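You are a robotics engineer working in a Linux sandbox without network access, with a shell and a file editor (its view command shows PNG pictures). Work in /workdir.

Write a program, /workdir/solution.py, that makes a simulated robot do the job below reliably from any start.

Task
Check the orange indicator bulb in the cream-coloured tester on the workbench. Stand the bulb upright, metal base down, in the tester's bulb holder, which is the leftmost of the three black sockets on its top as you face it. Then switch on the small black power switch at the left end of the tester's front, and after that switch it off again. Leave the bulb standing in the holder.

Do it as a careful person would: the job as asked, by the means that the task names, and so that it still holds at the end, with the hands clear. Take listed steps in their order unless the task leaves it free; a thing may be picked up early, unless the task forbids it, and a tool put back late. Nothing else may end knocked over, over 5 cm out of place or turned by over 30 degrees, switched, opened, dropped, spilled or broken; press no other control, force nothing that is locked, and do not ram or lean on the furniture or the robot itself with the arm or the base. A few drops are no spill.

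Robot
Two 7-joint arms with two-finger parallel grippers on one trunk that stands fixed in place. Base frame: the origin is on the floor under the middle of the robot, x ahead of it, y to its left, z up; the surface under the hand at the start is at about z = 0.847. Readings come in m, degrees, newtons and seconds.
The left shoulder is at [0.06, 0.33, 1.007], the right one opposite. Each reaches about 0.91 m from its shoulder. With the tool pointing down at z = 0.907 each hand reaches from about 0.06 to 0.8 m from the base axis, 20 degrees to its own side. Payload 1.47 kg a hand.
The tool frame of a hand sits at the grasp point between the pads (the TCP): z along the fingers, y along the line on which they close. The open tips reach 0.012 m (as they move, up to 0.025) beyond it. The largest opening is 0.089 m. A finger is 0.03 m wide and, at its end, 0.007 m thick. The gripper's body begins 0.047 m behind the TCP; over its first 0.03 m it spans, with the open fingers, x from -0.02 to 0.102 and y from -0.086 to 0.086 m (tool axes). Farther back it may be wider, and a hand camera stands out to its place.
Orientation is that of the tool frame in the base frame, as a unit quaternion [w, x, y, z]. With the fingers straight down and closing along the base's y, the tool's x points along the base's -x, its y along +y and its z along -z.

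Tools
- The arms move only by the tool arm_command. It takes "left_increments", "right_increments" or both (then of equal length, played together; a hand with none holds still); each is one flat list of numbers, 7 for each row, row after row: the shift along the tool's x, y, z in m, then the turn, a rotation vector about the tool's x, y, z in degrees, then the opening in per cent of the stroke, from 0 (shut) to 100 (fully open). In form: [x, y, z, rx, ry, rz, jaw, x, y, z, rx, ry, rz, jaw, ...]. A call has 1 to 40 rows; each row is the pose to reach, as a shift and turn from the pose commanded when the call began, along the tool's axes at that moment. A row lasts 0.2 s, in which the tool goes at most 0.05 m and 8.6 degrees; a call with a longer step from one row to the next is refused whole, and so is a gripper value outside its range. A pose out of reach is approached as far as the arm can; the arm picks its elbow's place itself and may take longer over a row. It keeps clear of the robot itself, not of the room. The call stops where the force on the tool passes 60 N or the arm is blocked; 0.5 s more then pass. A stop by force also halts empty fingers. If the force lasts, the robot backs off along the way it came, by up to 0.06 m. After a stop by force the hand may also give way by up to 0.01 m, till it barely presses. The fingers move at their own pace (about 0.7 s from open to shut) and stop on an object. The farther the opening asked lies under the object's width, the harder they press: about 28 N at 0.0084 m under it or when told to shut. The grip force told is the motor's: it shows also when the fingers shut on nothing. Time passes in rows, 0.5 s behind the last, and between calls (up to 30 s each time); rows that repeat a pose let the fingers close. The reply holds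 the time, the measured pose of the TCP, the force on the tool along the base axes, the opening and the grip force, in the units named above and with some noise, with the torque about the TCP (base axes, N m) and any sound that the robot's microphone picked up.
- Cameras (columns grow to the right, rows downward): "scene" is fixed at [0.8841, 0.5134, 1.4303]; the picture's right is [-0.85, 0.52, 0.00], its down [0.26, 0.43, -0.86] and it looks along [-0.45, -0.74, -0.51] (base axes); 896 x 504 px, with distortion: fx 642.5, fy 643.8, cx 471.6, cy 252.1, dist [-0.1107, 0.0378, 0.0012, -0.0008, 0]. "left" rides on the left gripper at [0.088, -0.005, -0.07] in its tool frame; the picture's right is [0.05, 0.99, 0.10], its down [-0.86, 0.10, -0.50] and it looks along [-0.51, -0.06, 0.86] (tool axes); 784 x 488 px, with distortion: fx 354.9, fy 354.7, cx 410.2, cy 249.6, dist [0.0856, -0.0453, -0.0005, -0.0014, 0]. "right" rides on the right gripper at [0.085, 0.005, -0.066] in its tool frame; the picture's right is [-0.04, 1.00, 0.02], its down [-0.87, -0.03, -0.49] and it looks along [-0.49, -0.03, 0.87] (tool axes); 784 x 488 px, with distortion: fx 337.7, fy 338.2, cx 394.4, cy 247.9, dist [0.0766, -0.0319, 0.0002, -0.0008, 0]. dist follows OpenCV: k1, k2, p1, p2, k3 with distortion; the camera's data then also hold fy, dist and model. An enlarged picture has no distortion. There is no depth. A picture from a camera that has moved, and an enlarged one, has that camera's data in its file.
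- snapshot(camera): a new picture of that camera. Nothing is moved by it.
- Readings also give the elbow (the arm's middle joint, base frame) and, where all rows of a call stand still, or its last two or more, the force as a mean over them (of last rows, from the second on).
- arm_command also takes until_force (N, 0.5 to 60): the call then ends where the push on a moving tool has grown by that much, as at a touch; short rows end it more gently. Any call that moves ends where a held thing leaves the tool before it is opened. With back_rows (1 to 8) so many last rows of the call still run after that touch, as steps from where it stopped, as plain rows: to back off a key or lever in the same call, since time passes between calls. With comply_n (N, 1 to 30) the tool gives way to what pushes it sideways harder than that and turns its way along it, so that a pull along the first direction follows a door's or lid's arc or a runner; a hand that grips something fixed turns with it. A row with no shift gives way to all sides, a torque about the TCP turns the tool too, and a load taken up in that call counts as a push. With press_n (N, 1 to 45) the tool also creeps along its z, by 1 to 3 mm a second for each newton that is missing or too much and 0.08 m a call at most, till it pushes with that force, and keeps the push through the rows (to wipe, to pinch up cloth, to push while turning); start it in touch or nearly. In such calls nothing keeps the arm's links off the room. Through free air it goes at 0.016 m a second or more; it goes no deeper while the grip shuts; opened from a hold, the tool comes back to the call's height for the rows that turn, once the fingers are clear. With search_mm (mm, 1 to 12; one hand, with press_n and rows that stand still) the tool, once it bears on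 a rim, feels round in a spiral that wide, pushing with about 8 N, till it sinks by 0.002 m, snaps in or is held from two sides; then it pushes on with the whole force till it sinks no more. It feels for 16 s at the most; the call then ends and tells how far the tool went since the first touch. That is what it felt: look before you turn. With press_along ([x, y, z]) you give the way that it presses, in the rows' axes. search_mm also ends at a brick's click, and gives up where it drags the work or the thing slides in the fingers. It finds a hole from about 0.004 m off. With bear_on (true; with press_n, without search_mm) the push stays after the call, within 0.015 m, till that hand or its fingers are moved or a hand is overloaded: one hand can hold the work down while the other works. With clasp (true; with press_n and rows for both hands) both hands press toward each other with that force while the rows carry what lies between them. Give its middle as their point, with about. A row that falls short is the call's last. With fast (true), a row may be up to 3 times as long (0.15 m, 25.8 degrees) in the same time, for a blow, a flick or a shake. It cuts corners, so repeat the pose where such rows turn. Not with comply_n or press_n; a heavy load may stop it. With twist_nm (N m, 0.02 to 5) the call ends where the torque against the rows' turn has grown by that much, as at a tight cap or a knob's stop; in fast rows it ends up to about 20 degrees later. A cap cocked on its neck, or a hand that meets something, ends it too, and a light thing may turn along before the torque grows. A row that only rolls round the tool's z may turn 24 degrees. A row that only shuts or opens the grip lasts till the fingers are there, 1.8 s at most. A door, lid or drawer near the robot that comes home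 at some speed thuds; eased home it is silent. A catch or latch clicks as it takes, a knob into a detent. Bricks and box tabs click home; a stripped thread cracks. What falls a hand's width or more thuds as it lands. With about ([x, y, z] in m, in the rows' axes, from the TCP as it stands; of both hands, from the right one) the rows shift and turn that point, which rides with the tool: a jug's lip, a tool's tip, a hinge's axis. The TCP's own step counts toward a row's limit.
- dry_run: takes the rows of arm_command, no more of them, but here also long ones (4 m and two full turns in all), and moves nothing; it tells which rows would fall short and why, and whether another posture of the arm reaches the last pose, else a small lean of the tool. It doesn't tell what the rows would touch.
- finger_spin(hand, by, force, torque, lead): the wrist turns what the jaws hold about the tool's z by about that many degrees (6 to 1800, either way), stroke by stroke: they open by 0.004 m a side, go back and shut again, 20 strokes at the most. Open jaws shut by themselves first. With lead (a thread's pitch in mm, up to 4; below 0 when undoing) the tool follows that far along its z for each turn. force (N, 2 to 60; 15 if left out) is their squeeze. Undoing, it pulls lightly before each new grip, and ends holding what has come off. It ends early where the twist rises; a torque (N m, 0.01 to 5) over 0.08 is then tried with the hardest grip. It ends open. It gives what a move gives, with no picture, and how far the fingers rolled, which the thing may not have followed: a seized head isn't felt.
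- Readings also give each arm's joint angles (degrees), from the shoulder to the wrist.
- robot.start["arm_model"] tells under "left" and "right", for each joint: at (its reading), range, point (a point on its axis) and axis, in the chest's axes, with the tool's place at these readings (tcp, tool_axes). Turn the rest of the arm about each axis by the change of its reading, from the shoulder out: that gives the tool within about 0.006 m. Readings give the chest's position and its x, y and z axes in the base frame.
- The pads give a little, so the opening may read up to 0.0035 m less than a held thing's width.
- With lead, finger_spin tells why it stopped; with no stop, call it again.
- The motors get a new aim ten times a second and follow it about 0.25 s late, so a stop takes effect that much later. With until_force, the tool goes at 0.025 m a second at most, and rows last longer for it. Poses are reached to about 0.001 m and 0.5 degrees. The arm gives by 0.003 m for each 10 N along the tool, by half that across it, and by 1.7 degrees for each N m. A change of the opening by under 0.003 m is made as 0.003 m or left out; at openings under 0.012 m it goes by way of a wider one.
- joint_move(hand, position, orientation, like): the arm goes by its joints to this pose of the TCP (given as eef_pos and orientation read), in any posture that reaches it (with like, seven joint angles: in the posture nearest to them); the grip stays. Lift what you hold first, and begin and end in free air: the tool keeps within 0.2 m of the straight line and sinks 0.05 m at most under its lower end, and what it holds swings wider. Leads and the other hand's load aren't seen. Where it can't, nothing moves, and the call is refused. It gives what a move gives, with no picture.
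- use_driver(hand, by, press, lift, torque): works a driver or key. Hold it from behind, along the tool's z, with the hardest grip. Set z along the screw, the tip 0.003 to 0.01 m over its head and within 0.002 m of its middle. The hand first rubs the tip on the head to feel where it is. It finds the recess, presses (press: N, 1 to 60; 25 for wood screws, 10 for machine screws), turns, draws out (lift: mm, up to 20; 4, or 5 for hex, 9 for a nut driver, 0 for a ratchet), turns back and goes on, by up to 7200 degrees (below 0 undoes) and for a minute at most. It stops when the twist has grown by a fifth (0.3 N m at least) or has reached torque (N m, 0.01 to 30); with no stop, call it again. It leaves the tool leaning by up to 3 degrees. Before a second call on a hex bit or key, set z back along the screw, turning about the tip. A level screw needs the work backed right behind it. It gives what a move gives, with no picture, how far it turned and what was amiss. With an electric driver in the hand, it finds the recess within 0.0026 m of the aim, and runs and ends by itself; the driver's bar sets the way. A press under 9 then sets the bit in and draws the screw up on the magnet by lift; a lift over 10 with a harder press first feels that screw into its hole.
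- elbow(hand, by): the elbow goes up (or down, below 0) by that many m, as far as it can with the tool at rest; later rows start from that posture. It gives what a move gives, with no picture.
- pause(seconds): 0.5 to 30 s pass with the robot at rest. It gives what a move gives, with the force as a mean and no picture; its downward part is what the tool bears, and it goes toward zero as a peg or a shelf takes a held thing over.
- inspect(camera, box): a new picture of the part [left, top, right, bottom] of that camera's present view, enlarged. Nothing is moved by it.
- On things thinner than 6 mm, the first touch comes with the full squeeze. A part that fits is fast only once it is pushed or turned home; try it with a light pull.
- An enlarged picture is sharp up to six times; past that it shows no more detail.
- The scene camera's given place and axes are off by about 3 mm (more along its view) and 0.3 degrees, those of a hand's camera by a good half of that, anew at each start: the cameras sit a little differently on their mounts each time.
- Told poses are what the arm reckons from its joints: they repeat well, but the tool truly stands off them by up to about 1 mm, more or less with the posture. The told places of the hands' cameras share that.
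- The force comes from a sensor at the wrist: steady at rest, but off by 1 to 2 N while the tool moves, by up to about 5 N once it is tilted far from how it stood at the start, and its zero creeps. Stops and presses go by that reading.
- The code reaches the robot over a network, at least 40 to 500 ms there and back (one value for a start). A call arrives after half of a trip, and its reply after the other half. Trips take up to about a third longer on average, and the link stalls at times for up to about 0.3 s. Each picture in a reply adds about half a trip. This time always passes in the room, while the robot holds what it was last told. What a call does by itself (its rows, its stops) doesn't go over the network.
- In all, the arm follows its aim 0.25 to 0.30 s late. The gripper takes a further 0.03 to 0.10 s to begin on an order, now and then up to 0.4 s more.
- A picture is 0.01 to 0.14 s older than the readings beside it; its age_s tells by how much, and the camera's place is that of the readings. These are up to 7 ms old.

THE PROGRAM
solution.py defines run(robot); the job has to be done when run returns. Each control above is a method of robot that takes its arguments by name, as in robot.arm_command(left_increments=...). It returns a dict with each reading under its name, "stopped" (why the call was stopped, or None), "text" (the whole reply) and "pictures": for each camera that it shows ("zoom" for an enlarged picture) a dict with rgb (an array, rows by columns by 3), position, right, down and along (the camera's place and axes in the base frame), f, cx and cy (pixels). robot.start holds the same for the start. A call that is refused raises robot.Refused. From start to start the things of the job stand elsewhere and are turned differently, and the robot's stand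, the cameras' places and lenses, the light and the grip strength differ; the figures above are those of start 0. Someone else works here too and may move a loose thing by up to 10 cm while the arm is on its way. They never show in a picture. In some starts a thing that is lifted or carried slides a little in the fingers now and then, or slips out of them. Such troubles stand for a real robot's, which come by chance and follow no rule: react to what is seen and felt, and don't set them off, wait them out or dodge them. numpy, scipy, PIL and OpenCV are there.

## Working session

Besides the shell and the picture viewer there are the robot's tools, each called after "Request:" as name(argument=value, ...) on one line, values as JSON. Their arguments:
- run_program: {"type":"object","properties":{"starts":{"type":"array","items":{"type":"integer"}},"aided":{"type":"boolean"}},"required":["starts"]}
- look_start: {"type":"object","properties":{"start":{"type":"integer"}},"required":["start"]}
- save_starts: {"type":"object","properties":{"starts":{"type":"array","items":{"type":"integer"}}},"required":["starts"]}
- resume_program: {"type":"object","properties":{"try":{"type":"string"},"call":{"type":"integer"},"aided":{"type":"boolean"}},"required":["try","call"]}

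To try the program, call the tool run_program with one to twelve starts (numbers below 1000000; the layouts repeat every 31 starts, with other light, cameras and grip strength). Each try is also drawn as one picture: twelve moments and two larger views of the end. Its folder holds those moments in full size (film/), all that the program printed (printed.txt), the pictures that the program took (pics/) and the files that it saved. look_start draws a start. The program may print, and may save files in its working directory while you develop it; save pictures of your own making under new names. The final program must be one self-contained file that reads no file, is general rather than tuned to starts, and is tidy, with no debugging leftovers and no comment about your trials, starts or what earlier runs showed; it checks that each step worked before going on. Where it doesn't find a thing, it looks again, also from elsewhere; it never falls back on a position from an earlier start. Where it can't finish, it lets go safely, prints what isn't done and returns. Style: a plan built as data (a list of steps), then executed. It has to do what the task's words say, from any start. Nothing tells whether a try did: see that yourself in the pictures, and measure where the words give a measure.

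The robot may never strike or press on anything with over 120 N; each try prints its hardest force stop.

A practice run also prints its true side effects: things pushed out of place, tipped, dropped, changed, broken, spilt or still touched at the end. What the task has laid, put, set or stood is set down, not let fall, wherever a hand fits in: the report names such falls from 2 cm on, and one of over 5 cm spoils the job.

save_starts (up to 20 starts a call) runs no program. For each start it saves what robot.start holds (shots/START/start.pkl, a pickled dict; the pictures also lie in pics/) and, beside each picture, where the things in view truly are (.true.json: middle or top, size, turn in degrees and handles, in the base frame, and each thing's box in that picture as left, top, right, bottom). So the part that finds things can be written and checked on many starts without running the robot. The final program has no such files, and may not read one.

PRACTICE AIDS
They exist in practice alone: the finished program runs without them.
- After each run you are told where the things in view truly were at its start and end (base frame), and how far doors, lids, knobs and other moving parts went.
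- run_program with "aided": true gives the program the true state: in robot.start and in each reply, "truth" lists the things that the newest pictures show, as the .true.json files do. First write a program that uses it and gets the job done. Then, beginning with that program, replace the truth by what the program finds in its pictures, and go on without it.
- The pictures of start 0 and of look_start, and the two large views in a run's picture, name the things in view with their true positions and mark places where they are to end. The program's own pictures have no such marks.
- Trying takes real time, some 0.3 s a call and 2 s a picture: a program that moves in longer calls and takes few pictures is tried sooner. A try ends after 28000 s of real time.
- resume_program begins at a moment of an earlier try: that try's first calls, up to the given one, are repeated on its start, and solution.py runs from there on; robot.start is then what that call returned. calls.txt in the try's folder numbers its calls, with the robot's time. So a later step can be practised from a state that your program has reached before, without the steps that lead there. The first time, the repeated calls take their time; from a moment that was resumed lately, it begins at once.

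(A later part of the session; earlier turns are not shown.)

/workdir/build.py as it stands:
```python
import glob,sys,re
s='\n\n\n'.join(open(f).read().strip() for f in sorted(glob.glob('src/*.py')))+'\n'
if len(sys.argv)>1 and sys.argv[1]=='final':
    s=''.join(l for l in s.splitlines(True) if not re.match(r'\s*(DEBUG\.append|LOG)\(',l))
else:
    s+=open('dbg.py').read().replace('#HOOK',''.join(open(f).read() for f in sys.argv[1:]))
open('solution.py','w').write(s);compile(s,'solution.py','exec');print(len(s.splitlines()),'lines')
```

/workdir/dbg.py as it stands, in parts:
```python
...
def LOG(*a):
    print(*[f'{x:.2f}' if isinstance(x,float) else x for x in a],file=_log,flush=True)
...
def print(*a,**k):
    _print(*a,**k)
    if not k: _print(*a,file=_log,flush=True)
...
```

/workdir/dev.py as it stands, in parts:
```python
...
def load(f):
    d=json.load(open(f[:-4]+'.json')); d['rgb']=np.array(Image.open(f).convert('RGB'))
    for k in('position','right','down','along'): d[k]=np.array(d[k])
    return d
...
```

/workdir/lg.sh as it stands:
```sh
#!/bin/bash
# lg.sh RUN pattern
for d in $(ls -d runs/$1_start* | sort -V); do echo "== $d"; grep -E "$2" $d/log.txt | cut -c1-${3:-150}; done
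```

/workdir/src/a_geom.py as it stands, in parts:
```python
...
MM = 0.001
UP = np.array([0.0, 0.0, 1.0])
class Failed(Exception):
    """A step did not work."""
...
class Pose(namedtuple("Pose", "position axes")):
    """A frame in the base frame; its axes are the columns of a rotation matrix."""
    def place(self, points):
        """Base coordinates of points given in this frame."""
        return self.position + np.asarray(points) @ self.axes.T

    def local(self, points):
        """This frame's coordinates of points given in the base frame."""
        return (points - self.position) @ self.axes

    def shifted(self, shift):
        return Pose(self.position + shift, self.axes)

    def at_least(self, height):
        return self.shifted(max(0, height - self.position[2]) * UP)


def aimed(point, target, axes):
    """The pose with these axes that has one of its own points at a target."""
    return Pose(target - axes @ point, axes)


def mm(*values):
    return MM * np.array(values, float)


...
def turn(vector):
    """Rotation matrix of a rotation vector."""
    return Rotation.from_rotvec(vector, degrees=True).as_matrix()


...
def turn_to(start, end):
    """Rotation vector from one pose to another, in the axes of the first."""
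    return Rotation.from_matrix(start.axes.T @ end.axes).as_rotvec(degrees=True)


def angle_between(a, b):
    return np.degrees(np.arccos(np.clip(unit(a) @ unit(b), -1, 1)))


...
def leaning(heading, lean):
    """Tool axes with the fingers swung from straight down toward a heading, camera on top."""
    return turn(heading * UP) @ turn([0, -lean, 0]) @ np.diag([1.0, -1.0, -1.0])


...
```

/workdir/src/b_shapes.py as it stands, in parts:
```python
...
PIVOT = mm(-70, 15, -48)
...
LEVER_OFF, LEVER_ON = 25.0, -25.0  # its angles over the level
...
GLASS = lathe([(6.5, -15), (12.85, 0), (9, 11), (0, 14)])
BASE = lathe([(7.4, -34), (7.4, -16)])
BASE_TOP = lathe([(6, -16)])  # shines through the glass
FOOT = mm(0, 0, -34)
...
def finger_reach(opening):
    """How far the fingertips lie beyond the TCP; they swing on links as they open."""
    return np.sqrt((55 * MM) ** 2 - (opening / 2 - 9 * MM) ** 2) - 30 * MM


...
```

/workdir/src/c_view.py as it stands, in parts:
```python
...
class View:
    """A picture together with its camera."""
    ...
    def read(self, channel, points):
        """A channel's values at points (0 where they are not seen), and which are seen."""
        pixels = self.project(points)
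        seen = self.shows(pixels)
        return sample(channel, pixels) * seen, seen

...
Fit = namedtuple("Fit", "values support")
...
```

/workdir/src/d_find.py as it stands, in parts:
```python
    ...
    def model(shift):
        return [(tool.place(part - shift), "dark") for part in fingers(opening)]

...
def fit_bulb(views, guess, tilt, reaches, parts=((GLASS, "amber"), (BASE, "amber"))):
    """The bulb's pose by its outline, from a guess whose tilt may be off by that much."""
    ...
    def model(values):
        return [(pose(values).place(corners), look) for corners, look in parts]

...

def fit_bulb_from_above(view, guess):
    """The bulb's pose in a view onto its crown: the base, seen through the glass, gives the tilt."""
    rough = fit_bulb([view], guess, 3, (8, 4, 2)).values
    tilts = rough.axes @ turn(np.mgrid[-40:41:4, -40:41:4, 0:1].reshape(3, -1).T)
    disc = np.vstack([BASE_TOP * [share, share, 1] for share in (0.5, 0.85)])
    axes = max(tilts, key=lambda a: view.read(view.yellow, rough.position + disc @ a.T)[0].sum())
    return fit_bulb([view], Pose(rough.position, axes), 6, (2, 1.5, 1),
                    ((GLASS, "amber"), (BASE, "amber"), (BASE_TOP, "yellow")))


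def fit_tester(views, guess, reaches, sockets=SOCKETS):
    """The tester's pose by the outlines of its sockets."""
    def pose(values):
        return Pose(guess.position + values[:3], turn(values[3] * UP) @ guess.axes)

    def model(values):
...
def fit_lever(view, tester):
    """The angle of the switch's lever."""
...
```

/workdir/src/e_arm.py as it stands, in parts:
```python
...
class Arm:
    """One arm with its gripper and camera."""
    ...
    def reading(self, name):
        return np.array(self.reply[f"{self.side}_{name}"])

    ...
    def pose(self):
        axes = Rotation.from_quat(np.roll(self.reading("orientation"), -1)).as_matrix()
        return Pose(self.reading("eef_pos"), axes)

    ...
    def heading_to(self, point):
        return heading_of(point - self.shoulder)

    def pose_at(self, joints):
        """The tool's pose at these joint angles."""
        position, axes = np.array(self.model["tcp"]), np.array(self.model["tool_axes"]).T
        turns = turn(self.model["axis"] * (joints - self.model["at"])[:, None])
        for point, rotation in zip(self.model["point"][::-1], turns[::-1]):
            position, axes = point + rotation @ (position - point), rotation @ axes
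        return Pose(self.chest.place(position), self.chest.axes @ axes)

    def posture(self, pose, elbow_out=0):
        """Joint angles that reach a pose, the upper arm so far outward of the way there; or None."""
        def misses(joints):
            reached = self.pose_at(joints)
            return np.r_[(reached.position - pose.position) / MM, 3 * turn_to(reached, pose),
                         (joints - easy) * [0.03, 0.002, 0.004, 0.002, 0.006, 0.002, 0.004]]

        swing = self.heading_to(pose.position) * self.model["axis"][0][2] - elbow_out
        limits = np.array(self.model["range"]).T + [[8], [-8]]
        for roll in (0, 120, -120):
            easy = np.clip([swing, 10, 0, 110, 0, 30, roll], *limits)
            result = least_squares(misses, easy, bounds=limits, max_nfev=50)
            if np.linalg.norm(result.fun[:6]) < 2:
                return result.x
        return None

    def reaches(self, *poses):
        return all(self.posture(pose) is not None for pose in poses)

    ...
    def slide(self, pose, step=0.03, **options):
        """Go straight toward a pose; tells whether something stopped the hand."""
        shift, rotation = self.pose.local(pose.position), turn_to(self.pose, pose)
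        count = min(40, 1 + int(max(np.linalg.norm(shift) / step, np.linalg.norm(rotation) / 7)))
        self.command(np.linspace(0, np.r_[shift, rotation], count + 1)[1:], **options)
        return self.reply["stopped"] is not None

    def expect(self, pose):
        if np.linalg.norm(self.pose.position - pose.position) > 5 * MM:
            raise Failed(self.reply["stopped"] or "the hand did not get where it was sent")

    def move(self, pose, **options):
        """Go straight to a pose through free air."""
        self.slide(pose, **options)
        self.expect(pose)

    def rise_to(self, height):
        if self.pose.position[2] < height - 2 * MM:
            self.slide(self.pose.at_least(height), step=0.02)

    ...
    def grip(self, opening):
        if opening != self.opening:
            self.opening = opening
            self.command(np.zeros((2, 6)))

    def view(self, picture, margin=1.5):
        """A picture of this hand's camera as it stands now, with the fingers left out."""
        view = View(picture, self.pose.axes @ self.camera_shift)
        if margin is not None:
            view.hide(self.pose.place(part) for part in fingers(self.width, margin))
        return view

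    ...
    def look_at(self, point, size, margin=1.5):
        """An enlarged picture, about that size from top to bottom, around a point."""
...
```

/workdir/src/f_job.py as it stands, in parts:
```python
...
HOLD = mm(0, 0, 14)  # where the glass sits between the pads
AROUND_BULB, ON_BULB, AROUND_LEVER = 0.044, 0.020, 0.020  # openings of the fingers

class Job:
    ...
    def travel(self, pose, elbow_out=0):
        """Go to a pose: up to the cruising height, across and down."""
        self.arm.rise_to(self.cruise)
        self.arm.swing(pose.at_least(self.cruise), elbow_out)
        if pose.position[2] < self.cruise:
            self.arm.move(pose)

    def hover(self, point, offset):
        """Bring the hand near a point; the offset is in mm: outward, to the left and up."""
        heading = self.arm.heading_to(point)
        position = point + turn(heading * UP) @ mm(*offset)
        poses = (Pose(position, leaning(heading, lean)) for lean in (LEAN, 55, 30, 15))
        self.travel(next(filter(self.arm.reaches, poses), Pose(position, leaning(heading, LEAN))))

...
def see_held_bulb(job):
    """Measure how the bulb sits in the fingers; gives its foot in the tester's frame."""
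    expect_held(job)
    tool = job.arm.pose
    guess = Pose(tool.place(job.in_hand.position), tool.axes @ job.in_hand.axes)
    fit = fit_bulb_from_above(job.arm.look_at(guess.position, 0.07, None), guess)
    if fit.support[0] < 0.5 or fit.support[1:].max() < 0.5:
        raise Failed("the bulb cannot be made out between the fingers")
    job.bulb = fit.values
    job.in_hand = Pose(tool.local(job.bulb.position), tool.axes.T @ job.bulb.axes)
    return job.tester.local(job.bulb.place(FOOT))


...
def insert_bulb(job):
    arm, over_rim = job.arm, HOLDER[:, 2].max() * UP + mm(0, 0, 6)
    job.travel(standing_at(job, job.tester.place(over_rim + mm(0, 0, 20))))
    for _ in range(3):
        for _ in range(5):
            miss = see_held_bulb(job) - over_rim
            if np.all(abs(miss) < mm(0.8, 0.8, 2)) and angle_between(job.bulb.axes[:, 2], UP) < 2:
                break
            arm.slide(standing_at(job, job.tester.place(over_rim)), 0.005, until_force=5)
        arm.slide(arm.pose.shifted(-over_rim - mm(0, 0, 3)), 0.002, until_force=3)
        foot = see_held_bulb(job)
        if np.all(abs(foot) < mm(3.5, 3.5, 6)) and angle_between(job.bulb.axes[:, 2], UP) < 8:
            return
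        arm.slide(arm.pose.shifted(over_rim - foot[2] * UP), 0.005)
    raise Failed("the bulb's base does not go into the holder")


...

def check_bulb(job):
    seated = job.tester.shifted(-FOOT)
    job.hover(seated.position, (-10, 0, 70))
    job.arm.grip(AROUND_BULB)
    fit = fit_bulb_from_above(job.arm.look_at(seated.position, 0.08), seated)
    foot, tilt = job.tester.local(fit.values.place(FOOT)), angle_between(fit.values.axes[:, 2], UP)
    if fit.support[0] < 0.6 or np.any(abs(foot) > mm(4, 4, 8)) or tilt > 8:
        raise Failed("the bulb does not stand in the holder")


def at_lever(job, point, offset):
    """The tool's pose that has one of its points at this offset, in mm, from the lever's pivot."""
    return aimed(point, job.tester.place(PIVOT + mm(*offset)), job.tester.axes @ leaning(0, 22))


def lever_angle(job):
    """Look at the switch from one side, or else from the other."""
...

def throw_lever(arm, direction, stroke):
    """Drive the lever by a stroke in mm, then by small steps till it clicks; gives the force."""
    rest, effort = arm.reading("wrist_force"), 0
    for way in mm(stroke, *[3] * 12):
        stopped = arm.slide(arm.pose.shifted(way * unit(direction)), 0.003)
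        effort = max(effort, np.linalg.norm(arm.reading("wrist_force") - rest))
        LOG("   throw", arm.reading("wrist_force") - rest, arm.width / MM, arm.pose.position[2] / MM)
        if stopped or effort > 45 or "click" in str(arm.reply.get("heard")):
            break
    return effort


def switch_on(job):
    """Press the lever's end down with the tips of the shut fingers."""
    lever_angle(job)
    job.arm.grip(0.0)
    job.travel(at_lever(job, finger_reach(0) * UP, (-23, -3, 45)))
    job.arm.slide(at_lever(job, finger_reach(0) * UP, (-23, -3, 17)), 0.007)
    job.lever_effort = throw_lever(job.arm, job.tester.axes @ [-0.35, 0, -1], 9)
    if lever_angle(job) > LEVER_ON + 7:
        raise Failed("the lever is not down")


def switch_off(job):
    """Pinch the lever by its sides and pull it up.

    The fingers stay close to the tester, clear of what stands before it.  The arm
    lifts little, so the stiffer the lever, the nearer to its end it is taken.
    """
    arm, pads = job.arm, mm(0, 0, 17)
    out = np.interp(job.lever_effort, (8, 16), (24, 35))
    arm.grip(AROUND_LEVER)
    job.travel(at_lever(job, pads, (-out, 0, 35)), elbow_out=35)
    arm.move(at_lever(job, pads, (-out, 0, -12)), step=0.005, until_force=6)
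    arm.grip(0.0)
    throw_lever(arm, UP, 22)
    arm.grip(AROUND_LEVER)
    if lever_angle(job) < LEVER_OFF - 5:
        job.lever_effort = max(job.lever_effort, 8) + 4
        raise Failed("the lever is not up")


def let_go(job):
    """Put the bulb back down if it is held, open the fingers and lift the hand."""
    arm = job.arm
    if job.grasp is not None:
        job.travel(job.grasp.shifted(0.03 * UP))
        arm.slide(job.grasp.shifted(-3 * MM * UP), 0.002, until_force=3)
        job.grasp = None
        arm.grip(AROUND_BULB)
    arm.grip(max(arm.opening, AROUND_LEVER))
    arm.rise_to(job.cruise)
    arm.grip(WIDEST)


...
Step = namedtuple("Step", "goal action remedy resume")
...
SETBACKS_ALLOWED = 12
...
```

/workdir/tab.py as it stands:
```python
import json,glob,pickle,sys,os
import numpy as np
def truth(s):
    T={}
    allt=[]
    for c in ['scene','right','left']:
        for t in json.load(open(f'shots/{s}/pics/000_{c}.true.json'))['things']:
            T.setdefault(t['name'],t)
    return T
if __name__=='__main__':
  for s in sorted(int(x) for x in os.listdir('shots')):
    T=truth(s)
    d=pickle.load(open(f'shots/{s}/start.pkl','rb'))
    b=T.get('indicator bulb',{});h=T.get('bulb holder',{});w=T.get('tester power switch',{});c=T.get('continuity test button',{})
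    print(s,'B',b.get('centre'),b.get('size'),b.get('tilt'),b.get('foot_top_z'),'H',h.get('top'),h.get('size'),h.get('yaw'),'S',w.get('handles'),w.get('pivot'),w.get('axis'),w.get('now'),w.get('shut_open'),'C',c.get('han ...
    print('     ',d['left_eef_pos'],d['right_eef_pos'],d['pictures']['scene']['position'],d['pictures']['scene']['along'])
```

View /workdir/pics/a.png

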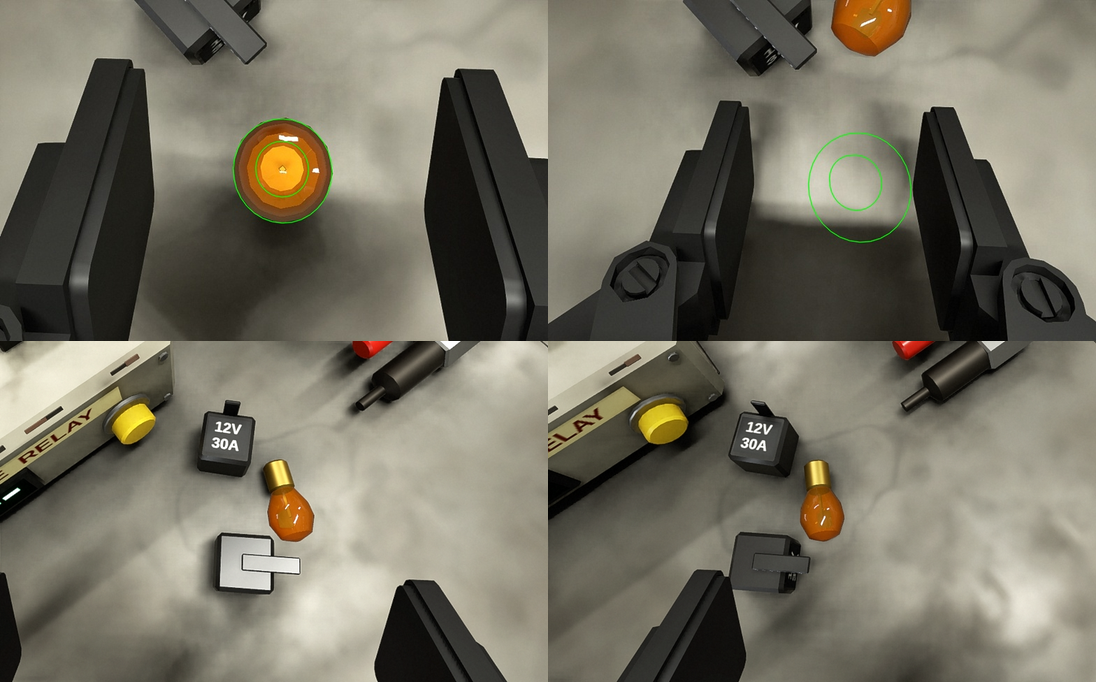

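```bash
cd /workdir
cat > h2.py <<'E'
def experiment(job):
    arm=job.arm;pads=mm(0,0,17);T=job.tester
    A=aimed(pads,T.place(PIVOT+mm(-23,0,-10)),T.axes@leaning(0,32))
    def about(a):
        return aimed(A.local(T.place(PIVOT)),T.place(PIVOT),T.axes@leaning(0,32-a))
    arm.grip(AROUND_LEVER)
    job.travel(A.shifted(0.05*UP),elbow_out=35)
    for k in range(6):
        arm.move(A,step=0.005,until_force=6)
        rest=arm.reading('wrist_force');arm.grip(0.0);o='';click=False
        for a in ((0,3,6,9,13) if k<2 else (13,)):
            if a: arm.slide(about(a),0.002)
            F=(arm.reading('wrist_force')-rest)@T.axes
            o+=f"a{a}/{32-angle_between(-arm.pose.axes[:,2],UP):.1f}:{F[0]:.0f},{F[2]:.0f} dz{(arm.pose.position-about(a).position)[2]/MM:.1f} | "
            click|=bool(arm.reply.get('heard'))
        LOG('  ',o,arm.width/MM)
        arm.grip(AROUND_LEVER)
        fit_lever(arm.look_at(T.place(PIVOT+mm(-14,0,0)),0.08),T)
        if click: break
    lever_angle(job)
PLAN=PLAN[:4]+[PLAN[9],Step('x',experiment,None,experiment)];SETBACKS_ALLOWED=1
E
python build.py h2.py
```

```text
1039 lines
```

Request:
run_program(starts=[0,5], aided=true)

```text
start 0: the program ran to its end; ended at 82 s after 50 calls; force stops 0; side effects: none; picture: runs/014_start0/film.png
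truly, at the start (base frame, m): indicator bulb middle [0.608, -0.12, 0.871], turned 127.0 degrees; bulb holder top [0.775, -0.058, 0.935], turned -95.0 degrees; tester power switch middle [0.693, -0.035, 0.894], turned to 0.0 degrees (shut 0.0, open 50.0); relay middle [0.547, -0.17, 0.86], turned -37.0 degrees; tail light bulb middle [0.631, 0.052, 0.871], turned -54.0 degrees; tail light bulb middle [0.64, -0.014, 0.871], turned -141.0 degrees; fuse middle [0.597, -0.06, 0.85], turned 29.0 degrees; relay middle [0.599, -0.292, 0.86], turned -51.0 degrees; chamber pressure dial middle [0.707, 0.109, 0.895], turned to 0.0 degrees (shut 0.0, open 180.0); new spark plug middle [0.654, 0.295, 0.856], turned -3.0 degrees; continuity test button middle [0.679, -0.24, 0.882], slid to -0.0 (shut 0.0, open 0.006); spark test button middle [0.722, 0.233, 0.897], slid to -0.0 (shut 0.0, open 0.006)
truly, at the end (base frame, m): indicator bulb middle [0.608, -0.12, 0.871], turned 127.0 degrees; bulb holder top [0.775, -0.058, 0.935], turned -95.0 degrees; tester power switch middle [0.693, -0.035, 0.881], turned to 49.5 degrees (shut 0.0, open 50.0); tail light bulb middle [0.64, -0.014, 0.871], turned -141.0 degrees; scorched fuse middle [0.692, -0.06, 0.85], turned 42.0 degrees; tail light bulb middle [0.631, 0.052, 0.871], turned -54.0 degrees; chamber pressure dial middle [0.707, 0.109, 0.895], turned to 0.0 degrees (shut 0.0, open 180.0); fuse middle [0.597, -0.06, 0.85], turned 29.0 degrees; continuity test button middle [0.679, -0.24, 0.882], slid to -0.0 (shut 0.0, open 0.006); relay middle [0.547, -0.17, 0.86], turned -37.0 degrees; relay middle [0.599, -0.292, 0.86], turned -51.0 degrees; injector tester bleed valve middle [0.621, -0.4, 0.879], turned to 90.0 degrees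 (shut 0.0, open 90.0); diesel injector middle [0.595, -0.41, 0.859], turned -5.0 degrees
truly, parts that move: tester power switch turns from 0 (shut) to 50 (open) degrees: 0 at the start, 0 to 50 on the way, 49.5 at the end; chamber pressure dial turns from 0 (shut) to 180 (open) degrees: 0 at the start, 0 to 0 on the way, 0 at the end; continuity test button slides from 0 (shut) to 6 (open) mm: -0 at the start, -0 to -0 on the way, -0 at the end; spark test button slides from 0 (shut) to 6 (open) mm: -0 at the start, -0 to -0 on the way, -0 at the end; main bench second drawer slides from 0 (shut) to 340 (open) mm: 0 at the start, 0 to 0 on the way, 0 at the end; injector tester bleed valve turns from 0 (shut) to 90 (open) degrees: 90 at the start, 90 to 90 on the way, 90 at the end; injector tester lever turns from 0 (shut) to 35 (open) degrees: -0 at the start, -0 to -0 on the way, -0 at the end
Could not x: stopped in row 2 (left hand): the force on the tool changed by as much as was asked; the commanded pose now lies on the row's line, as far along as the tool got
Not done: x

start 5: the program ran to its end; ended at 81 s after 51 calls; force stops 0; side effects: none; picture: runs/014_start5/film.png
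truly, at the start (base frame, m): indicator bulb middle [0.338, -0.332, 0.871], turned -97.0 degrees; bulb holder top [0.712, -0.174, 0.936], turned -97.0 degrees; tester power switch middle [0.63, -0.149, 0.894], turned to 0.0 degrees (shut 0.0, open 50.0); tail light bulb middle [0.584, -0.068, 0.871], turned -97.0 degrees; tail light bulb middle [0.572, -0.123, 0.871], turned -63.0 degrees; chamber pressure dial middle [0.649, -0.006, 0.896], turned to 0.0 degrees (shut 0.0, open 180.0); spark test button middle [0.667, 0.118, 0.898], slid to -0.0 (shut 0.0, open 0.006); new spark plug middle [0.6, 0.181, 0.857], turned -5.0 degrees; fuse middle [0.622, -0.194, 0.85], turned 142.0 degrees; relay middle [0.569, -0.292, 0.862], turned -132.0 degrees; new spark plug middle [0.606, 0.231, 0.857], turned -12.0 degrees; scorched fuse middle [0.618, -0.246, 0.85], turned 32.0 degrees; relay middle [0.579, -0.353, 0.862], turned 67.0 degrees; continuity test button middle [0.611, -0.354, 0.883], slid to -0.0 (shut 0.0, open 0.006)
truly, at the end (base frame, m): indicator bulb middle [0.338, -0.332, 0.871], turned -97.0 degrees; bulb holder top [0.712, -0.174, 0.936], turned -97.0 degrees; tester power switch middle [0.63, -0.149, 0.881], turned to 49.9 degrees (shut 0.0, open 50.0); tail light bulb middle [0.572, -0.123, 0.871], turned -63.0 degrees; tail light bulb middle [0.584, -0.068, 0.871], turned -97.0 degrees; fuse middle [0.622, -0.194, 0.85], turned 142.0 degrees; chamber pressure dial middle [0.649, -0.006, 0.896], turned to 0.0 degrees (shut 0.0, open 180.0); scorched fuse middle [0.618, -0.246, 0.85], turned 32.0 degrees; relay middle [0.569, -0.292, 0.862], turned -132.0 degrees; continuity test button middle [0.611, -0.354, 0.883], slid to -0.0 (shut 0.0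, open 0.006); relay middle [0.579, -0.353, 0.862], turned 67.0 degrees; spark test button middle [0.667, 0.118, 0.898], slid to -0.0 (shut 0.0, open 0.006); new spark plug middle [0.6, 0.181, 0.857], turned -5.0 degrees; injector tester bleed valve middle [0.549, -0.512, 0.879], turned to 90.0 degrees (shut 0.0, open 90.0); new spark plug middle [0.606, 0.231, 0.857], turned -12.0 degrees; diesel injector middle [0.523, -0.522, 0.86], turned -7.0 degrees
truly, parts that move: tester power switch turns from 0 (shut) to 50 (open) degrees: 0 at the start, 0 to 50 on the way, 49.9 at the end; chamber pressure dial turns from 0 (shut) to 180 (open) degrees: 0 at the start, 0 to 0 on the way, 0 at the end; spark test button slides from 0 (shut) to 6 (open) mm: -0 at the start, -0 to -0 on the way, -0 at the end; continuity test button slides from 0 (shut) to 6 (open) mm: -0 at the start, -0 to -0 on the way, -0 at the end; injector tester lever turns from 0 (shut) to 35 (open) degrees: -0 at the start, -0 to -0 on the way, -0 at the end; injector tester bleed valve turns from 0 (shut) to 90 (open) degrees: 90 at the start, 90 to 90 on the way, 90 at the end; main bench second drawer slides from 0 (shut) to 340 (open) mm: 0 at the start, 0 to 0 on the way, 0 at the end
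Could not x: the hand did not get where it was sent
Not done: x
```

```bash
cd /workdir && for s in 0 5; do sed -n '/^switch_on/,$p' runs/014_start$s/log.txt | cut -c1-170; done
```

```text
switch_on 18.00
     swing 22.60 [0.602, -0.148, 1.049] [ 44  31   4  72 -32  54  57]
   fit_lever 26.35 96.00 0.00
     swing 30.00 [0.675, -0.037, 1.049] [ 32  36   3  61 -14  65  33]
   throw [0.3 1.4 6.3] 0.00 924.50
   throw [0.4 1.3 8.4] 0.00 924.10
   throw [ 2.2  1.5 10.1] 0.00 923.80
   throw [1.4 0.6 4.7] 0.00 917.30
   * arm_command 39.90  click
   throw [ 0.4  0.  -0.1] 0.00 907.90
     swing 44.70 [0.602, -0.148, 1.049] [ 44  31   5  72 -32  54  57]
   fit_lever -23.00 97.00 50.00
     swing 52.60 [0.675, -0.034, 1.049] [  4  34  44  76 -48  57  52]
   a0/0.1:-1,1 dz0.2 | a3/2.4:1,-1 dz-0.0 | a6/6.0:0,0 dz0.0 | a9/9.1:2,-1 dz0.0 | a13/12.8:5,-1 dz-0.1 |  13.90
   * arm_command 65.20  click
   fit_lever -11.96 43.00 50.00
   a0/0.7:-4,2 dz1.2 | a3/2.7:-12,4 dz0.2 | a6/6.3:-18,6 dz-0.2 | a9/9.2:-18,3 dz-1.7 | a13/13.6:-18,-0 dz-2.9 |  13.90
   fit_lever 1.15 44.00 49.50
   * arm_command 77.80 stopped in row 2 (left hand): the force on the tool changed by as much as was asked; the commanded pose now li 
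Could not x: stopped in row 2 (left hand): the force on the tool changed by as much as was asked; the commanded pose now lies on the row's line, as far along as the tool 
Not done: x
switch_on 17.90
     swing 22.80 [0.536, -0.259, 1.048] [ 55  46   7  48 -35  67  61]
   fit_lever 26.51 96.00 0.00
     swing 30.20 [0.612, -0.151, 1.048] [ 43  44   5  47 -18  72  42]
   throw [0.5 0.1 4.2] 0.00 923.80
   throw [0.2 0.  4.1] 0.00 921.30
   throw [-1.1 -0.4  1. ] 0.00 914.70
   throw [0.4 0.4 1.1] 0.00 911.60
   throw [0.2 0.  0.1] 0.00 908.00
   * arm_command 40.60  click
   throw [ 0.2 -0.3 -0.1] 0.00 905.50
     swing 44.50 [0.536, -0.259, 1.048] [ 55  46   8  48 -36  67  61]
   fit_lever -23.76 97.00 50.00
     swing 52.10 [0.612, -0.148, 1.048] [ 20  40  43  65 -54  66  60]
   a0/0.2:-1,1 dz0.4 | a3/2.9:-0,1 dz0.2 | a6/6.1:-3,1 dz0.3 | a9/8.8:-4,4 dz0.1 | a13/13.3:-3,3 dz0.6 |  13.90
   * arm_command 64.20  click
   fit_lever 18.09 43.00 50.00
   a0/0.4:-1,0 dz-1.0 | a3/2.8:5,-3 dz-1.4 | a6/5.8:7,-5 dz-1.4 | a9/9.2:11,-6 dz-1.4 | a13/13.1:15,-10 dz-1.5 |  13.90
   * arm_command 74.20  click
   fit_lever -5.03 43.00 50.00
Could not x: the hand did not get where it was sent
Not done: x
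```

```bash
cd /workdir && cat > h2.py <<'E'
def experiment(job):
    arm=job.arm;pads=mm(0,0,17);T=job.tester
    A=aimed(pads,T.place(PIVOT+mm(-24,0,-7)),T.axes@leaning(0,34))
    def about(a):
        return aimed(A.local(T.place(PIVOT)),T.place(PIVOT),T.axes@leaning(0,34-a))
    for g,el in((0.012,35),(0.0,35),(0.012,0)):
        switch_on(job)
        arm.grip(AROUND_LEVER)
        job.travel(A.shifted(0.05*UP),elbow_out=el)
        arm.move(A,step=0.005,until_force=6)
        rest=arm.reading('wrist_force');m0=arm.reading('moment');arm.grip(g);o=''
        arm.slide(about(15),0.002)
        for k in range(10):
            F=(arm.reading('wrist_force')-rest)@T.axes;M=(arm.reading('moment')-m0)@T.axes
            o+=f"{F[0]:.0f},{F[2]:.0f} m{M[1]:.2f} dz{(arm.pose.position-about(15).position)[2]/MM:.0f} | "
            if arm.reply.get('heard') or abs(F[2])>23: break
            arm.slide(arm.pose.shifted(3*MM*UP),0.003)
        LOG('XX',g,el,o,arm.width/MM,arm.reading('grasp_force'))
        arm.grip(AROUND_LEVER)
        LOG('XX',lever_angle(job))
PLAN=PLAN[:4]+[Step('x',experiment,None,experiment)];SETBACKS_ALLOWED=1
E
python build.py h2.py
```

```text
1039 lines
```

Request:
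run_program(starts=[0,5], aided=true)

```text
start 0: the program ran to its end; ended at 189 s after 121 calls; force stops 0; side effects: none; picture: runs/015_start0/film.png
truly, at the start (base frame, m): indicator bulb middle [0.608, -0.12, 0.871], turned 127.0 degrees; bulb holder top [0.775, -0.058, 0.935], turned -95.0 degrees; tester power switch middle [0.693, -0.035, 0.894], turned to 0.0 degrees (shut 0.0, open 50.0); relay middle [0.547, -0.17, 0.86], turned -37.0 degrees; tail light bulb middle [0.631, 0.052, 0.871], turned -54.0 degrees; tail light bulb middle [0.64, -0.014, 0.871], turned -141.0 degrees; fuse middle [0.597, -0.06, 0.85], turned 29.0 degrees; relay middle [0.599, -0.292, 0.86], turned -51.0 degrees; chamber pressure dial middle [0.707, 0.109, 0.895], turned to 0.0 degrees (shut 0.0, open 180.0); new spark plug middle [0.654, 0.295, 0.856], turned -3.0 degrees; continuity test button middle [0.679, -0.24, 0.882], slid to -0.0 (shut 0.0, open 0.006); spark test button middle [0.722, 0.233, 0.897], slid to -0.0 (shut 0.0, open 0.006)
truly, at the end (base frame, m): indicator bulb middle [0.608, -0.12, 0.871], turned 127.0 degrees; bulb holder top [0.775, -0.058, 0.935], turned -95.0 degrees; tester power switch middle [0.693, -0.035, 0.894], turned to 0.0 degrees (shut 0.0, open 50.0); relay middle [0.547, -0.17, 0.86], turned -37.0 degrees; continuity test button middle [0.679, -0.24, 0.882], slid to -0.0 (shut 0.0, open 0.006); fuse middle [0.597, -0.06, 0.85], turned 29.0 degrees; tail light bulb middle [0.64, -0.014, 0.871], turned -141.0 degrees; scorched fuse middle [0.692, -0.06, 0.85], turned 42.0 degrees; relay middle [0.599, -0.292, 0.86], turned -51.0 degrees; tail light bulb middle [0.631, 0.052, 0.871], turned -54.0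 degrees; injector tester bleed valve middle [0.621, -0.4, 0.879], turned to 90.0 degrees (shut 0.0, open 90.0); diesel injector middle [0.595, -0.41, 0.859], turned -5.0 degrees; chamber pressure dial middle [0.707, 0.109, 0.895], turned to 0.0 degrees (shut 0.0, open 180.0); diesel injector middle [0.583, -0.54, 0.859], turned -5.0 degrees; injector tester lever middle [0.7, -0.565, 1.069], turned to -0.0 degrees (shut 0.0, open 35.0)
truly, parts that move: tester power switch turns from 0 (shut) to 50 (open) degrees: 0 at the start, 0 to 50 on the way, 0 at the end; chamber pressure dial turns from 0 (shut) to 180 (open) degrees: 0 at the start, 0 to 0 on the way, 0 at the end; continuity test button slides from 0 (shut) to 6 (open) mm: -0 at the start, -0 to -0 on the way, -0 at the end; spark test button slides from 0 (shut) to 6 (open) mm: -0 at the start, -0 to -0 on the way, -0 at the end; main bench second drawer slides from 0 (shut) to 340 (open) mm: 0 at the start, 0 to 0 on the way, 0 at the end; injector tester bleed valve turns from 0 (shut) to 90 (open) degrees: 90 at the start, 90 to 90 on the way, 90 at the end; injector tester lever turns from 0 (shut) to 35 (open) degrees: -0 at the start, -0 to -0 on the way, -0 at the end
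Done: the bulb stands in the holder; the tester was switched on and off.

start 5: the program ran to its end; ended at 194 s after 121 calls; force stops 0; side effects: none; picture: runs/015_start5/film.png
truly, at the start (base frame, m): indicator bulb middle [0.338, -0.332, 0.871], turned -97.0 degrees; bulb holder top [0.712, -0.174, 0.936], turned -97.0 degrees; tester power switch middle [0.63, -0.149, 0.894], turned to 0.0 degrees (shut 0.0, open 50.0); tail light bulb middle [0.584, -0.068, 0.871], turned -97.0 degrees; tail light bulb middle [0.572, -0.123, 0.871], turned -63.0 degrees; chamber pressure dial middle [0.649, -0.006, 0.896], turned to 0.0 degrees (shut 0.0, open 180.0); spark test button middle [0.667, 0.118, 0.898], slid to -0.0 (shut 0.0, open 0.006); new spark plug middle [0.6, 0.181, 0.857], turned -5.0 degrees; fuse middle [0.622, -0.194, 0.85], turned 142.0 degrees; relay middle [0.569, -0.292, 0.862], turned -132.0 degrees; new spark plug middle [0.606, 0.231, 0.857], turned -12.0 degrees; scorched fuse middle [0.618, -0.246, 0.85], turned 32.0 degrees; relay middle [0.579, -0.353, 0.862], turned 67.0 degrees; continuity test button middle [0.611, -0.354, 0.883], slid to -0.0 (shut 0.0, open 0.006)
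truly, at the end (base frame, m): indicator bulb middle [0.338, -0.332, 0.871], turned -97.0 degrees; bulb holder top [0.712, -0.174, 0.936], turned -97.0 degrees; tester power switch middle [0.63, -0.149, 0.894], turned to 0.0 degrees (shut 0.0, open 50.0); relay middle [0.569, -0.292, 0.862], turned -132.0 degrees; scorched fuse middle [0.618, -0.246, 0.85], turned 32.0 degrees; continuity test button middle [0.611, -0.354, 0.883], slid to -0.0 (shut 0.0, open 0.006); relay middle [0.579, -0.353, 0.862], turned 67.0 degrees; fuse middle [0.622, -0.194, 0.85], turned 142.0 degrees; tail light bulb middle [0.572, -0.123, 0.871], turned -63.0 degrees; tail light bulb middle [0.584, -0.068, 0.871], turned -97.0 degrees; injector tester bleed valve middle [0.549, -0.512, 0.879], turned to 90.0 degrees (shut 0.0, open 90.0); diesel injector middle [0.523, -0.522, 0.86], turned -7.0 degrees; chamber pressure dial middle [0.649, -0.006, 0.896], turned to 0.0 degrees (shut 0.0, open 180.0); spark test button middle [0.667, 0.118, 0.898], slid to -0.0 (shut 0.0, open 0.006); diesel injector middle [0.507, -0.651, 0.86], turned -7.0 degrees
truly, parts that move: tester power switch turns from 0 (shut) to 50 (open) degrees: 0 at the start, 0 to 50 on the way, 0 at the end; chamber pressure dial turns from 0 (shut) to 180 (open) degrees: 0 at the start, 0 to 0 on the way, 0 at the end; spark test button slides from 0 (shut) to 6 (open) mm: -0 at the start, -0 to -0 on the way, -0 at the end; continuity test button slides from 0 (shut) to 6 (open) mm: -0 at the start, -0 to -0 on the way, -0 at the end; injector tester lever turns from 0 (shut) to 35 (open) degrees: -0 at the start, -0 to -0 on the way, -0 at the end; injector tester bleed valve turns from 0 (shut) to 90 (open) degrees: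 90 at the start, 90 to 90 on the way, 90 at the end; main bench second drawer slides from 0 (shut) to 340 (open) mm: 0 at the start, 0 to 0 on the way, 0 at the end
Done: the bulb stands in the holder; the tester was switched on and off.
```

```bash
cd /workdir && ./lg.sh 015 'XX' 260
```

```text
== runs/015_start0
XX 0.01 35 1,-0 m-0.12 dz0 | 3,-4 m-0.11 dz0 | 5,-7 m-0.03 dz0 | 7,-10 m-0.01 dz0 | 9,-13 m0.08 dz1 | 11,-16 m0.16 dz1 | 12,-19 m0.19 dz1 | 11,-18 m0.20 dz5 | 7,-9 m-0.09 dz17 |  13.90 17.1
XX 26.30
XX 0.00 35 2,-0 m-0.11 dz0 | 4,-4 m-0.10 dz0 | 7,-8 m-0.10 dz1 | 6,-9 m0.03 dz1 | 9,-12 m0.15 dz1 | 12,-16 m0.13 dz1 | 14,-20 m0.14 dz1 | 15,-23 m0.17 dz1 |  13.90 27.8
XX -6.62
XX 0.01 0 -2,1 m0.01 dz-0 | -1,-4 m0.04 dz-0 | 1,-10 m0.16 dz0 | 2,-13 m0.21 dz0 | 4,-16 m0.29 dz1 | 6,-19 m0.32 dz1 | 1,-7 m0.13 dz17 |  13.90 16.7
XX 26.44
== runs/015_start5
XX 0.01 35 -2,0 m0.02 dz-0 | 0,-5 m0.11 dz-0 | -1,-9 m0.28 dz0 | -0,-12 m0.37 dz0 | 2,-16 m0.43 dz0 | 5,-19 m0.48 dz1 | 4,-19 m0.45 dz5 | 2,-9 m0.05 dz18 |  13.90 16.3
XX 26.62
XX 0.00 35 3,0 m-0.08 dz0 | 2,-3 m0.02 dz0 | 4,-9 m0.11 dz1 | 4,-12 m0.25 dz1 | 6,-17 m0.31 dz1 | 7,-19 m0.41 dz1 | 10,-22 m0.45 dz1 | 10,-23 m0.43 dz1 |  13.90 27.7
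XX -5.69
XX 0.01 0 2,0 m-0.15 dz0 | 4,-3 m-0.08 dz0 | 5,-5 m-0.02 dz1 | 7,-9 m-0.00 dz1 | 9,-11 m0.06 dz1 | 10,-14 m0.12 dz1 | 12,-16 m0.20 dz2 | 10,-16 m0.19 dz5 | 8,-9 m-0.00 dz16 |  13.90 16.8
XX 26.50
```

```bash
cd /workdir
cat >> lib.py <<'E'
def thaw(x):
    if isinstance(x,tuple) and len(x)==2 and isinstance(x[0],str):
        if x[0]=='View': v=View.__new__(View);v.__dict__.update(x[1]);return v
        if x[0]=='Pose': return Pose(*x[1])
        if x[0]=='Fit': return Fit(*[thaw(y) for y in x[1]])
    if isinstance(x,list): return [thaw(y) for y in x]
    return x
def records(pat,name):
    for f in sorted(glob.glob(f'runs/{pat}/rec.pkl')):
        for i,(n,a,r,t) in enumerate(pickle.load(open(f,'rb'))):
            if n==name: yield f.split('/')[1]+f':{i+1}',thaw(a),thaw(r),t
class FakeRobot:
    def __init__(s,k): s.start=pickle.load(open(f'shots/{k}/start.pkl','rb'))
E
cat > t9.py <<'E'
from lib import *
for side in('left','right'):
  a=Arm(FakeRobot(0),side)
  if side=='left': print(a.model['range'])
  for z in(0.87,0.97,1.047):
    o=''
    for lean in(-33,-15,-3,15,33,45,55):
        rs=[r for r in np.arange(0.1,1.0,0.03) if a.reaches(Pose(np.array([0.06+r*np.cos(-0.6*np.sign(a.shoulder[1])),a.shoulder[1]+r*np.sin(-0.6*np.sign(a.shoulder[1])),z]),leaning(np.degrees(-0.6*np.sign(a.shoulder[1])),lean)))]
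        o+=f' {lean}:{min(rs):.2f}-{max(rs):.2f}' if rs else f' {lean}:none'
    print(side,z,o)
  break
E
python t9.py; python - <<'E'
import json,glob
for s in range(16):
    import os
    fs=glob.glob(f'/workdir/shots/{s}/pics/*.true.json');d={}
    for f in fs:
        t=json.load(open(f));t=t['things'] if isinstance(t,dict) else t
        for x in t: d[x['name']]=x
    print(s,d.get('indicator bulb',{}).get('centre'),d.get('bulb holder',{}).get('top'))
E
```

```text
[[-175.0, 175.0], [-116.0, 118.0], [-175.0, 175.0], [-3.0, 181.0], [-175.0, 175.0], [-95.0, 178.0], [-175.0, 175.0]]
left 0.87  -33:0.10-0.55 -15:0.10-0.64 -3:0.16-0.70 15:0.25-0.76 33:0.34-0.82 45:0.28-0.85 55:0.34-0.88
left 0.97  -33:0.10-0.52 -15:0.10-0.61 -3:0.10-0.67 15:0.13-0.76 33:0.10-0.82 45:0.10-0.85 55:0.10-0.88
left 1.047  -33:0.10-0.49 -15:0.10-0.58 -3:0.10-0.64 15:0.10-0.73 33:0.10-0.79 45:0.10-0.85 55:0.10-0.88
0 [0.608, -0.12, 0.871] [0.775, -0.058, 0.935]
1 [0.507, -0.121, 0.866] [0.745, 0.084, 0.93]
2 [0.684, 0.027, 0.872] [0.789, 0.125, 0.936]
3 [0.472, -0.206, 0.871] [0.741, -0.104, 0.935]
4 [0.343, -0.376, 0.879] [0.694, -0.086, 0.943]
5 [0.338, -0.332, 0.871] [0.712, -0.174, 0.936]
6 [0.288, -0.115, 0.874] [0.714, 0.074, 0.938]
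7 [0.408, -0.184, 0.864] [0.789, 0.138, 0.928]
8 [0.615, -0.021, 0.865] [0.762, 0.05, 0.929]
9 [0.272, -0.261, 0.869] [0.736, -0.054, 0.933]
10 [0.422, -0.151, 0.874] [0.826, 0.096, 0.938]
11 [0.527, -0.22, 0.869] [0.727, 0.005, 0.933]
12 [0.428, -0.146, 0.865] [0.717, 0.033, 0.929]
13 [0.4, -0.094, 0.877] [0.746, 0.002, 0.941]
14 [0.471, -0.153, 0.866] [0.729, 0.001, 0.93]
15 [0.502, 0.0, 0.883] [0.794, 0.019, 0.947]
```

```bash
cd /workdir && cat > t10.py <<'E'
from lib import *
P3=((GLASS, "amber"), (BASE, "amber"), (BASE_TOP, "yellow"))
def variants(view,guess):
    rough = fit_bulb([view], guess, 3, (8, 4, 2)).values
    tilts = rough.axes @ turn(np.mgrid[-40:41:4, -40:41:4, 0:1].reshape(3, -1).T)
    disc = np.vstack([BASE_TOP * [share, share, 1] for share in (0.5, 0.85)])
    axes = max(tilts, key=lambda a: np.median(view.read(view.yellow, rough.position + disc @ a.T)[0])+np.percentile(view.read(view.yellow, rough.position + disc @ a.T)[0],10))
    return [fit_bulb([view], Pose(rough.position, a), 6, (2, 1.5, 1),P) for a,P in((rough.axes,P3[:2]),(rough.axes,P3),(axes,P3))]
n=0
for tag,a,r,t in records('013_*','fit_bulb_from_above'):
    fs=variants(*a);b=t['indicator bulb']
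    errs=[angle_between(f.values.axes[:,2],UP) for f in fs];n+=1
    if max(abs(e-b['tilt']) for e in errs[1:])>1.5 or min(f.support[2] for f in fs[1:])<.8: print(tag,b['tilt'],*[f'{e:.1f} {np.int32(f.support*100)}' for e,f in zip(errs,fs)])
print(n)
print({k:v for k,v in t.items() if 'injector tester lever' in k})
E
python t10.py
```

```text
013_start11:44 1 9.7 [100   0] 11.1 [98 23 38] 1.6 [ 95   0 100]
013_start11:46 0 9.6 [97  0] 13.2 [95  0 44] 0.9 [ 94   0 100]
013_start14:12 1 11.3 [93 30] 13.0 [90  0 54] 0.0 [ 90   0 100]
013_start3:11 1 15.8 [100   0] 17.7 [93 43 50] 0.5 [ 97   0 100]
013_start4:29 3 16.5 [100   0] 14.7 [98 43 44] 3.2 [ 95   0 100]
013_start5:12 1 11.0 [96 33] 11.4 [95 30 51] 0.4 [ 93   0 100]
013_start5:13 0 8.5 [100   0] 11.7 [100  23  52] 1.0 [ 97   0 100]
013_start9:11 0 0.7 [93 90] 0.4 [87 90 34] 40.0 [83 20 40]
83
{'injector tester lever': {'name': 'injector tester lever', 'centre': [0.687, -0.564, 1.068], 'handles': [[0.63, -0.562, 1.099]], 'moves': 'turns', 'axis': [-0.04, -1.0, 0.0], 'pivot': [0.8, -0.569, 1.005], 'now': -0.0, 'shut_open': [0.0, 35.0]}}
```

```bash
cd /workdir && python - <<'E'
import re
def sub(f,a,b):
    s=open(f).read();assert s.count(a)==1,(f,a,s.count(a));open(f,'w').write(s.replace(a,b))
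def redef(f,name,new,indent=''):
    s=open(f).read()
    m=re.search(rf'^{indent}def {name}\(.*?(?=^\n+(?:{indent}\S|\S)|\Z)',s,re.S|re.M);assert m,name
    open(f,'w').write(s[:m.start()]+new.strip('\n')+'\n'+s[m.end():])
open('ed.py','w').write('''import re
def sub(f,a,b):
    s=open(f).read();assert s.count(a)==1,(f,a,s.count(a));open(f,'w').write(s.replace(a,b))
def redef(f,name,new,indent=''):
    s=open(f).read()
    m=re.search(rf'^{indent}def {name}\\(.*?(?=^\\n+(?:{indent}\\S|\\S)|\\Z)',s,re.S|re.M);assert m,name
    open(f,'w').write(s[:m.start()]+new.strip('\\n')+'\\n'+s[m.end():])
A,B,C,D,E,F=['src/'+n+'.py' for n in('a_geom','b_shapes','c_view','d_find','e_arm','f_job')]
''')
E
cp -r src src_v1; python - <<'EOF'
from ed import *
redef(D,'fit_bulb_from_above','''
def fit_bulb_from_above(view, guess):
    """The bulb's pose in a view onto its crown; its base shows beside the glass or through it."""
    def glow(axes):
        shades, _ = view.read(view.yellow, Pose(middle, axes).place(disc))
        return np.percentile(shades, (10, 50)).sum()

    middle = fit_bulb([view], guess, 3, (8, 4, 2)).values.position
    beside = fit_bulb([view], Pose(middle, guess.axes), 8, (6, 3, 2, 1))
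    disc = np.vstack([BASE_TOP * [share, share, 1] for share in (0.5, 0.85)])
    tilts = guess.axes @ turn(np.mgrid[-40:41:4, -40:41:4, 0:1].reshape(3, -1).T)
    through = fit_bulb([view], Pose(middle, max(tilts, key=glow)), 6, (2, 1.5, 1),
                       ((GLASS, "amber"), (BASE, "amber"), (BASE_TOP, "yellow")))
    return max(through, beside, key=lambda fit: fit.support[-1])
''')
redef(E,'posture','''
    def posture(self, pose):
        """Joint angles that reach a pose with the elbow up, or None."""
        def misses(joints):
            reached = self.pose_at(joints)
            return np.r_[(reached.position - pose.position) / MM, 3 * turn_to(reached, pose),
                         (joints - easy) * [0.03, 0.002, 0.004, 0.002, 0.006, 0.002, 0.004]]

        swing = self.heading_to(pose.position) * self.model["axis"][0][2]
        limits = np.array(self.model["range"]).T + [[8], [-8]]
        for roll in (0, 120, -120):
            easy = np.clip([swing, 10, 0, 110, 0, 30, roll], *limits)
            result = least_squares(misses, easy, bounds=limits, max_nfev=50)
            if np.linalg.norm(result.fun[:6]) < 2:
                return result.x
        return None
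''','    ')
sub(E,'''        for roll in (0, 120, -120):''','''        limits[0, 3] = 20  # the elbow stays a little bent
        for roll in (0, 120, -120):''')
redef(E,'swing','''
    def swing(self, pose):
        """Go to a pose by the joints, high in free air; a long way is taken in two halves."""
        now, joints = self.reading("joint angles"), self.posture(pose)
        if joints is None:
            raise Failed("the place is out of reach")
        stops = [(pose, joints)]
        if abs(joints - now).max() > 90:
            halfway = (now + joints) / 2
            stops.insert(0, (self.pose_at(halfway).at_least(pose.position[2]), halfway))
        for stop, like in stops:
            self.reply = self.robot.joint_move(
                hand=self.side, position=stop.position.tolist(), like=like.tolist(),
                orientation=np.roll(Rotation.from_matrix(stop.axes).as_quat(), 1).tolist())
            self.expect(stop)
''','    ')
redef(F,'travel','''
    def travel(self, pose):
        """Go to a pose: up to the cruising height, across and down."""
        self.arm.rise_to(self.cruise)
        self.arm.swing(pose.at_least(self.cruise))
        if pose.position[2] < self.cruise:
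            self.arm.move(pose)
''','    ')
sub(F,'AROUND_BULB, ON_BULB, AROUND_LEVER = 0.044, 0.020, 0.020  # openings of the fingers','''AROUND_BULB, ON_BULB = 0.038, 0.020  # openings of the fingers
AROUND_LEVER, ON_LEVER = 0.020, 0.012''')
sub(F,'if fit.support[0] < 0.5 or fit.support[1:].max() < 0.5:','if min(fit.support[0], fit.support[-1]) < 0.5:')
sub(F,'mm(3.5, 3.5, 6)','mm(3.5, 3.5, 10)')
redef(F,'check_bulb','''
def check_bulb(job):
    """The glass is over the holder's middle and at that height only if the bulb stands in it."""
    seated = job.tester.shifted(-FOOT)
    job.hover(seated.position, (-10, 0, 70))
    job.arm.grip(AROUND_BULB)
    view = job.arm.look_at(seated.position, 0.08)
    fit = fit_bulb([view], seated, 1, (8, 4, 2, 1), [(GLASS, "amber")])
    miss = seated.local(fit.values.position) - mm(0, 0, 3)
    if fit.support[0] < 0.6 or np.any(abs(miss) > 5.5 * MM):
        raise Failed("the bulb does not stand in the holder")
''')
redef(F,'at_lever','''
def at_lever(job, point, offset, lean):
    """The tool's pose that has one of its points at this offset, in mm, from the lever's pivot."""
    return aimed(point, job.tester.place(PIVOT + mm(*offset)), job.tester.axes @ leaning(0, lean))
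''')
s=open(F).read()
a=s.index('def throw_lever');b=s.index('def let_go')
s=s[:a]+'''def switch_on(job):
    """Press the lever's end down with the tips of the shut fingers, bit by bit, till it clicks."""
    arm, tips = job.arm, finger_reach(0) * UP
    arm.grip(0.0)
    job.travel(at_lever(job, tips, (-23, -3, 45), 22))
    arm.slide(at_lever(job, tips, (-23, -3, 17), 22), 0.007)
    for way in mm(12, *[3] * 8):
        stopped = arm.slide(arm.pose.shifted(way * job.tester.axes @ [-0.33, 0, -0.94]), 0.003)
        LOG("   throw", arm.reading("wrist_force"), arm.pose.position[2] / MM)
        if stopped or "click" in str(arm.reply.get("heard")):
            break
    if lever_angle(job) > LEVER_ON + 7:
        raise Failed("the lever is not down")


def switch_off(job):
    """Pinch the lever lightly by its sides, roll it out of its detent and lift it."""
    arm = job.arm
    pinch = at_lever(job, mm(0, 0, 17), (-23, 0, -7), 34)
    arm.grip(AROUND_LEVER)
    job.travel(pinch.shifted(0.05 * UP))
    arm.move(pinch, step=0.005, until_force=6)
    arm.grip(ON_LEVER)
    arm.slide(at_lever(job, pinch.local(job.tester.place(PIVOT)), (0, 0, 0), 19), 0.002)
    arm.slide(arm.pose.shifted(25 * MM * UP), 0.002)
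    LOG("   lift", arm.reading("wrist_force"), (arm.pose.position - pinch.position)[2] / MM)
    arm.grip(AROUND_LEVER)
    if lever_angle(job) < LEVER_OFF - 5:
        raise Failed("the lever is not up")


'''+s[b:]
open(F,'w').write(s)
EOF
python build.py; diff <(cat src_v1/e_arm.py) src/e_arm.py | head -20
```

```text
1021 lines
39,40c39,40
<     def posture(self, pose, elbow_out=0):
<         """Joint angles that reach a pose, the upper arm so far outward of the way there; or None."""
---
>     def posture(self, pose):
>         """Joint angles that reach a pose with the elbow up, or None."""
46c46
<         swing = self.heading_to(pose.position) * self.model["axis"][0][2] - elbow_out
---
>         swing = self.heading_to(pose.position) * self.model["axis"][0][2]
47a48
>         limits[0, 3] = 20  # the elbow stays a little bent
83,85c84,86
<     def swing(self, pose, elbow_out):
<         """Go to a pose by the joints, high in free air."""
<         joints = self.posture(pose, elbow_out)
---
>     def swing(self, pose):
>         """Go to a pose by the joints, high in free air; a long way is taken in two halves."""
>         now, joints = self.reading("joint angles"), self.posture(pose)
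```

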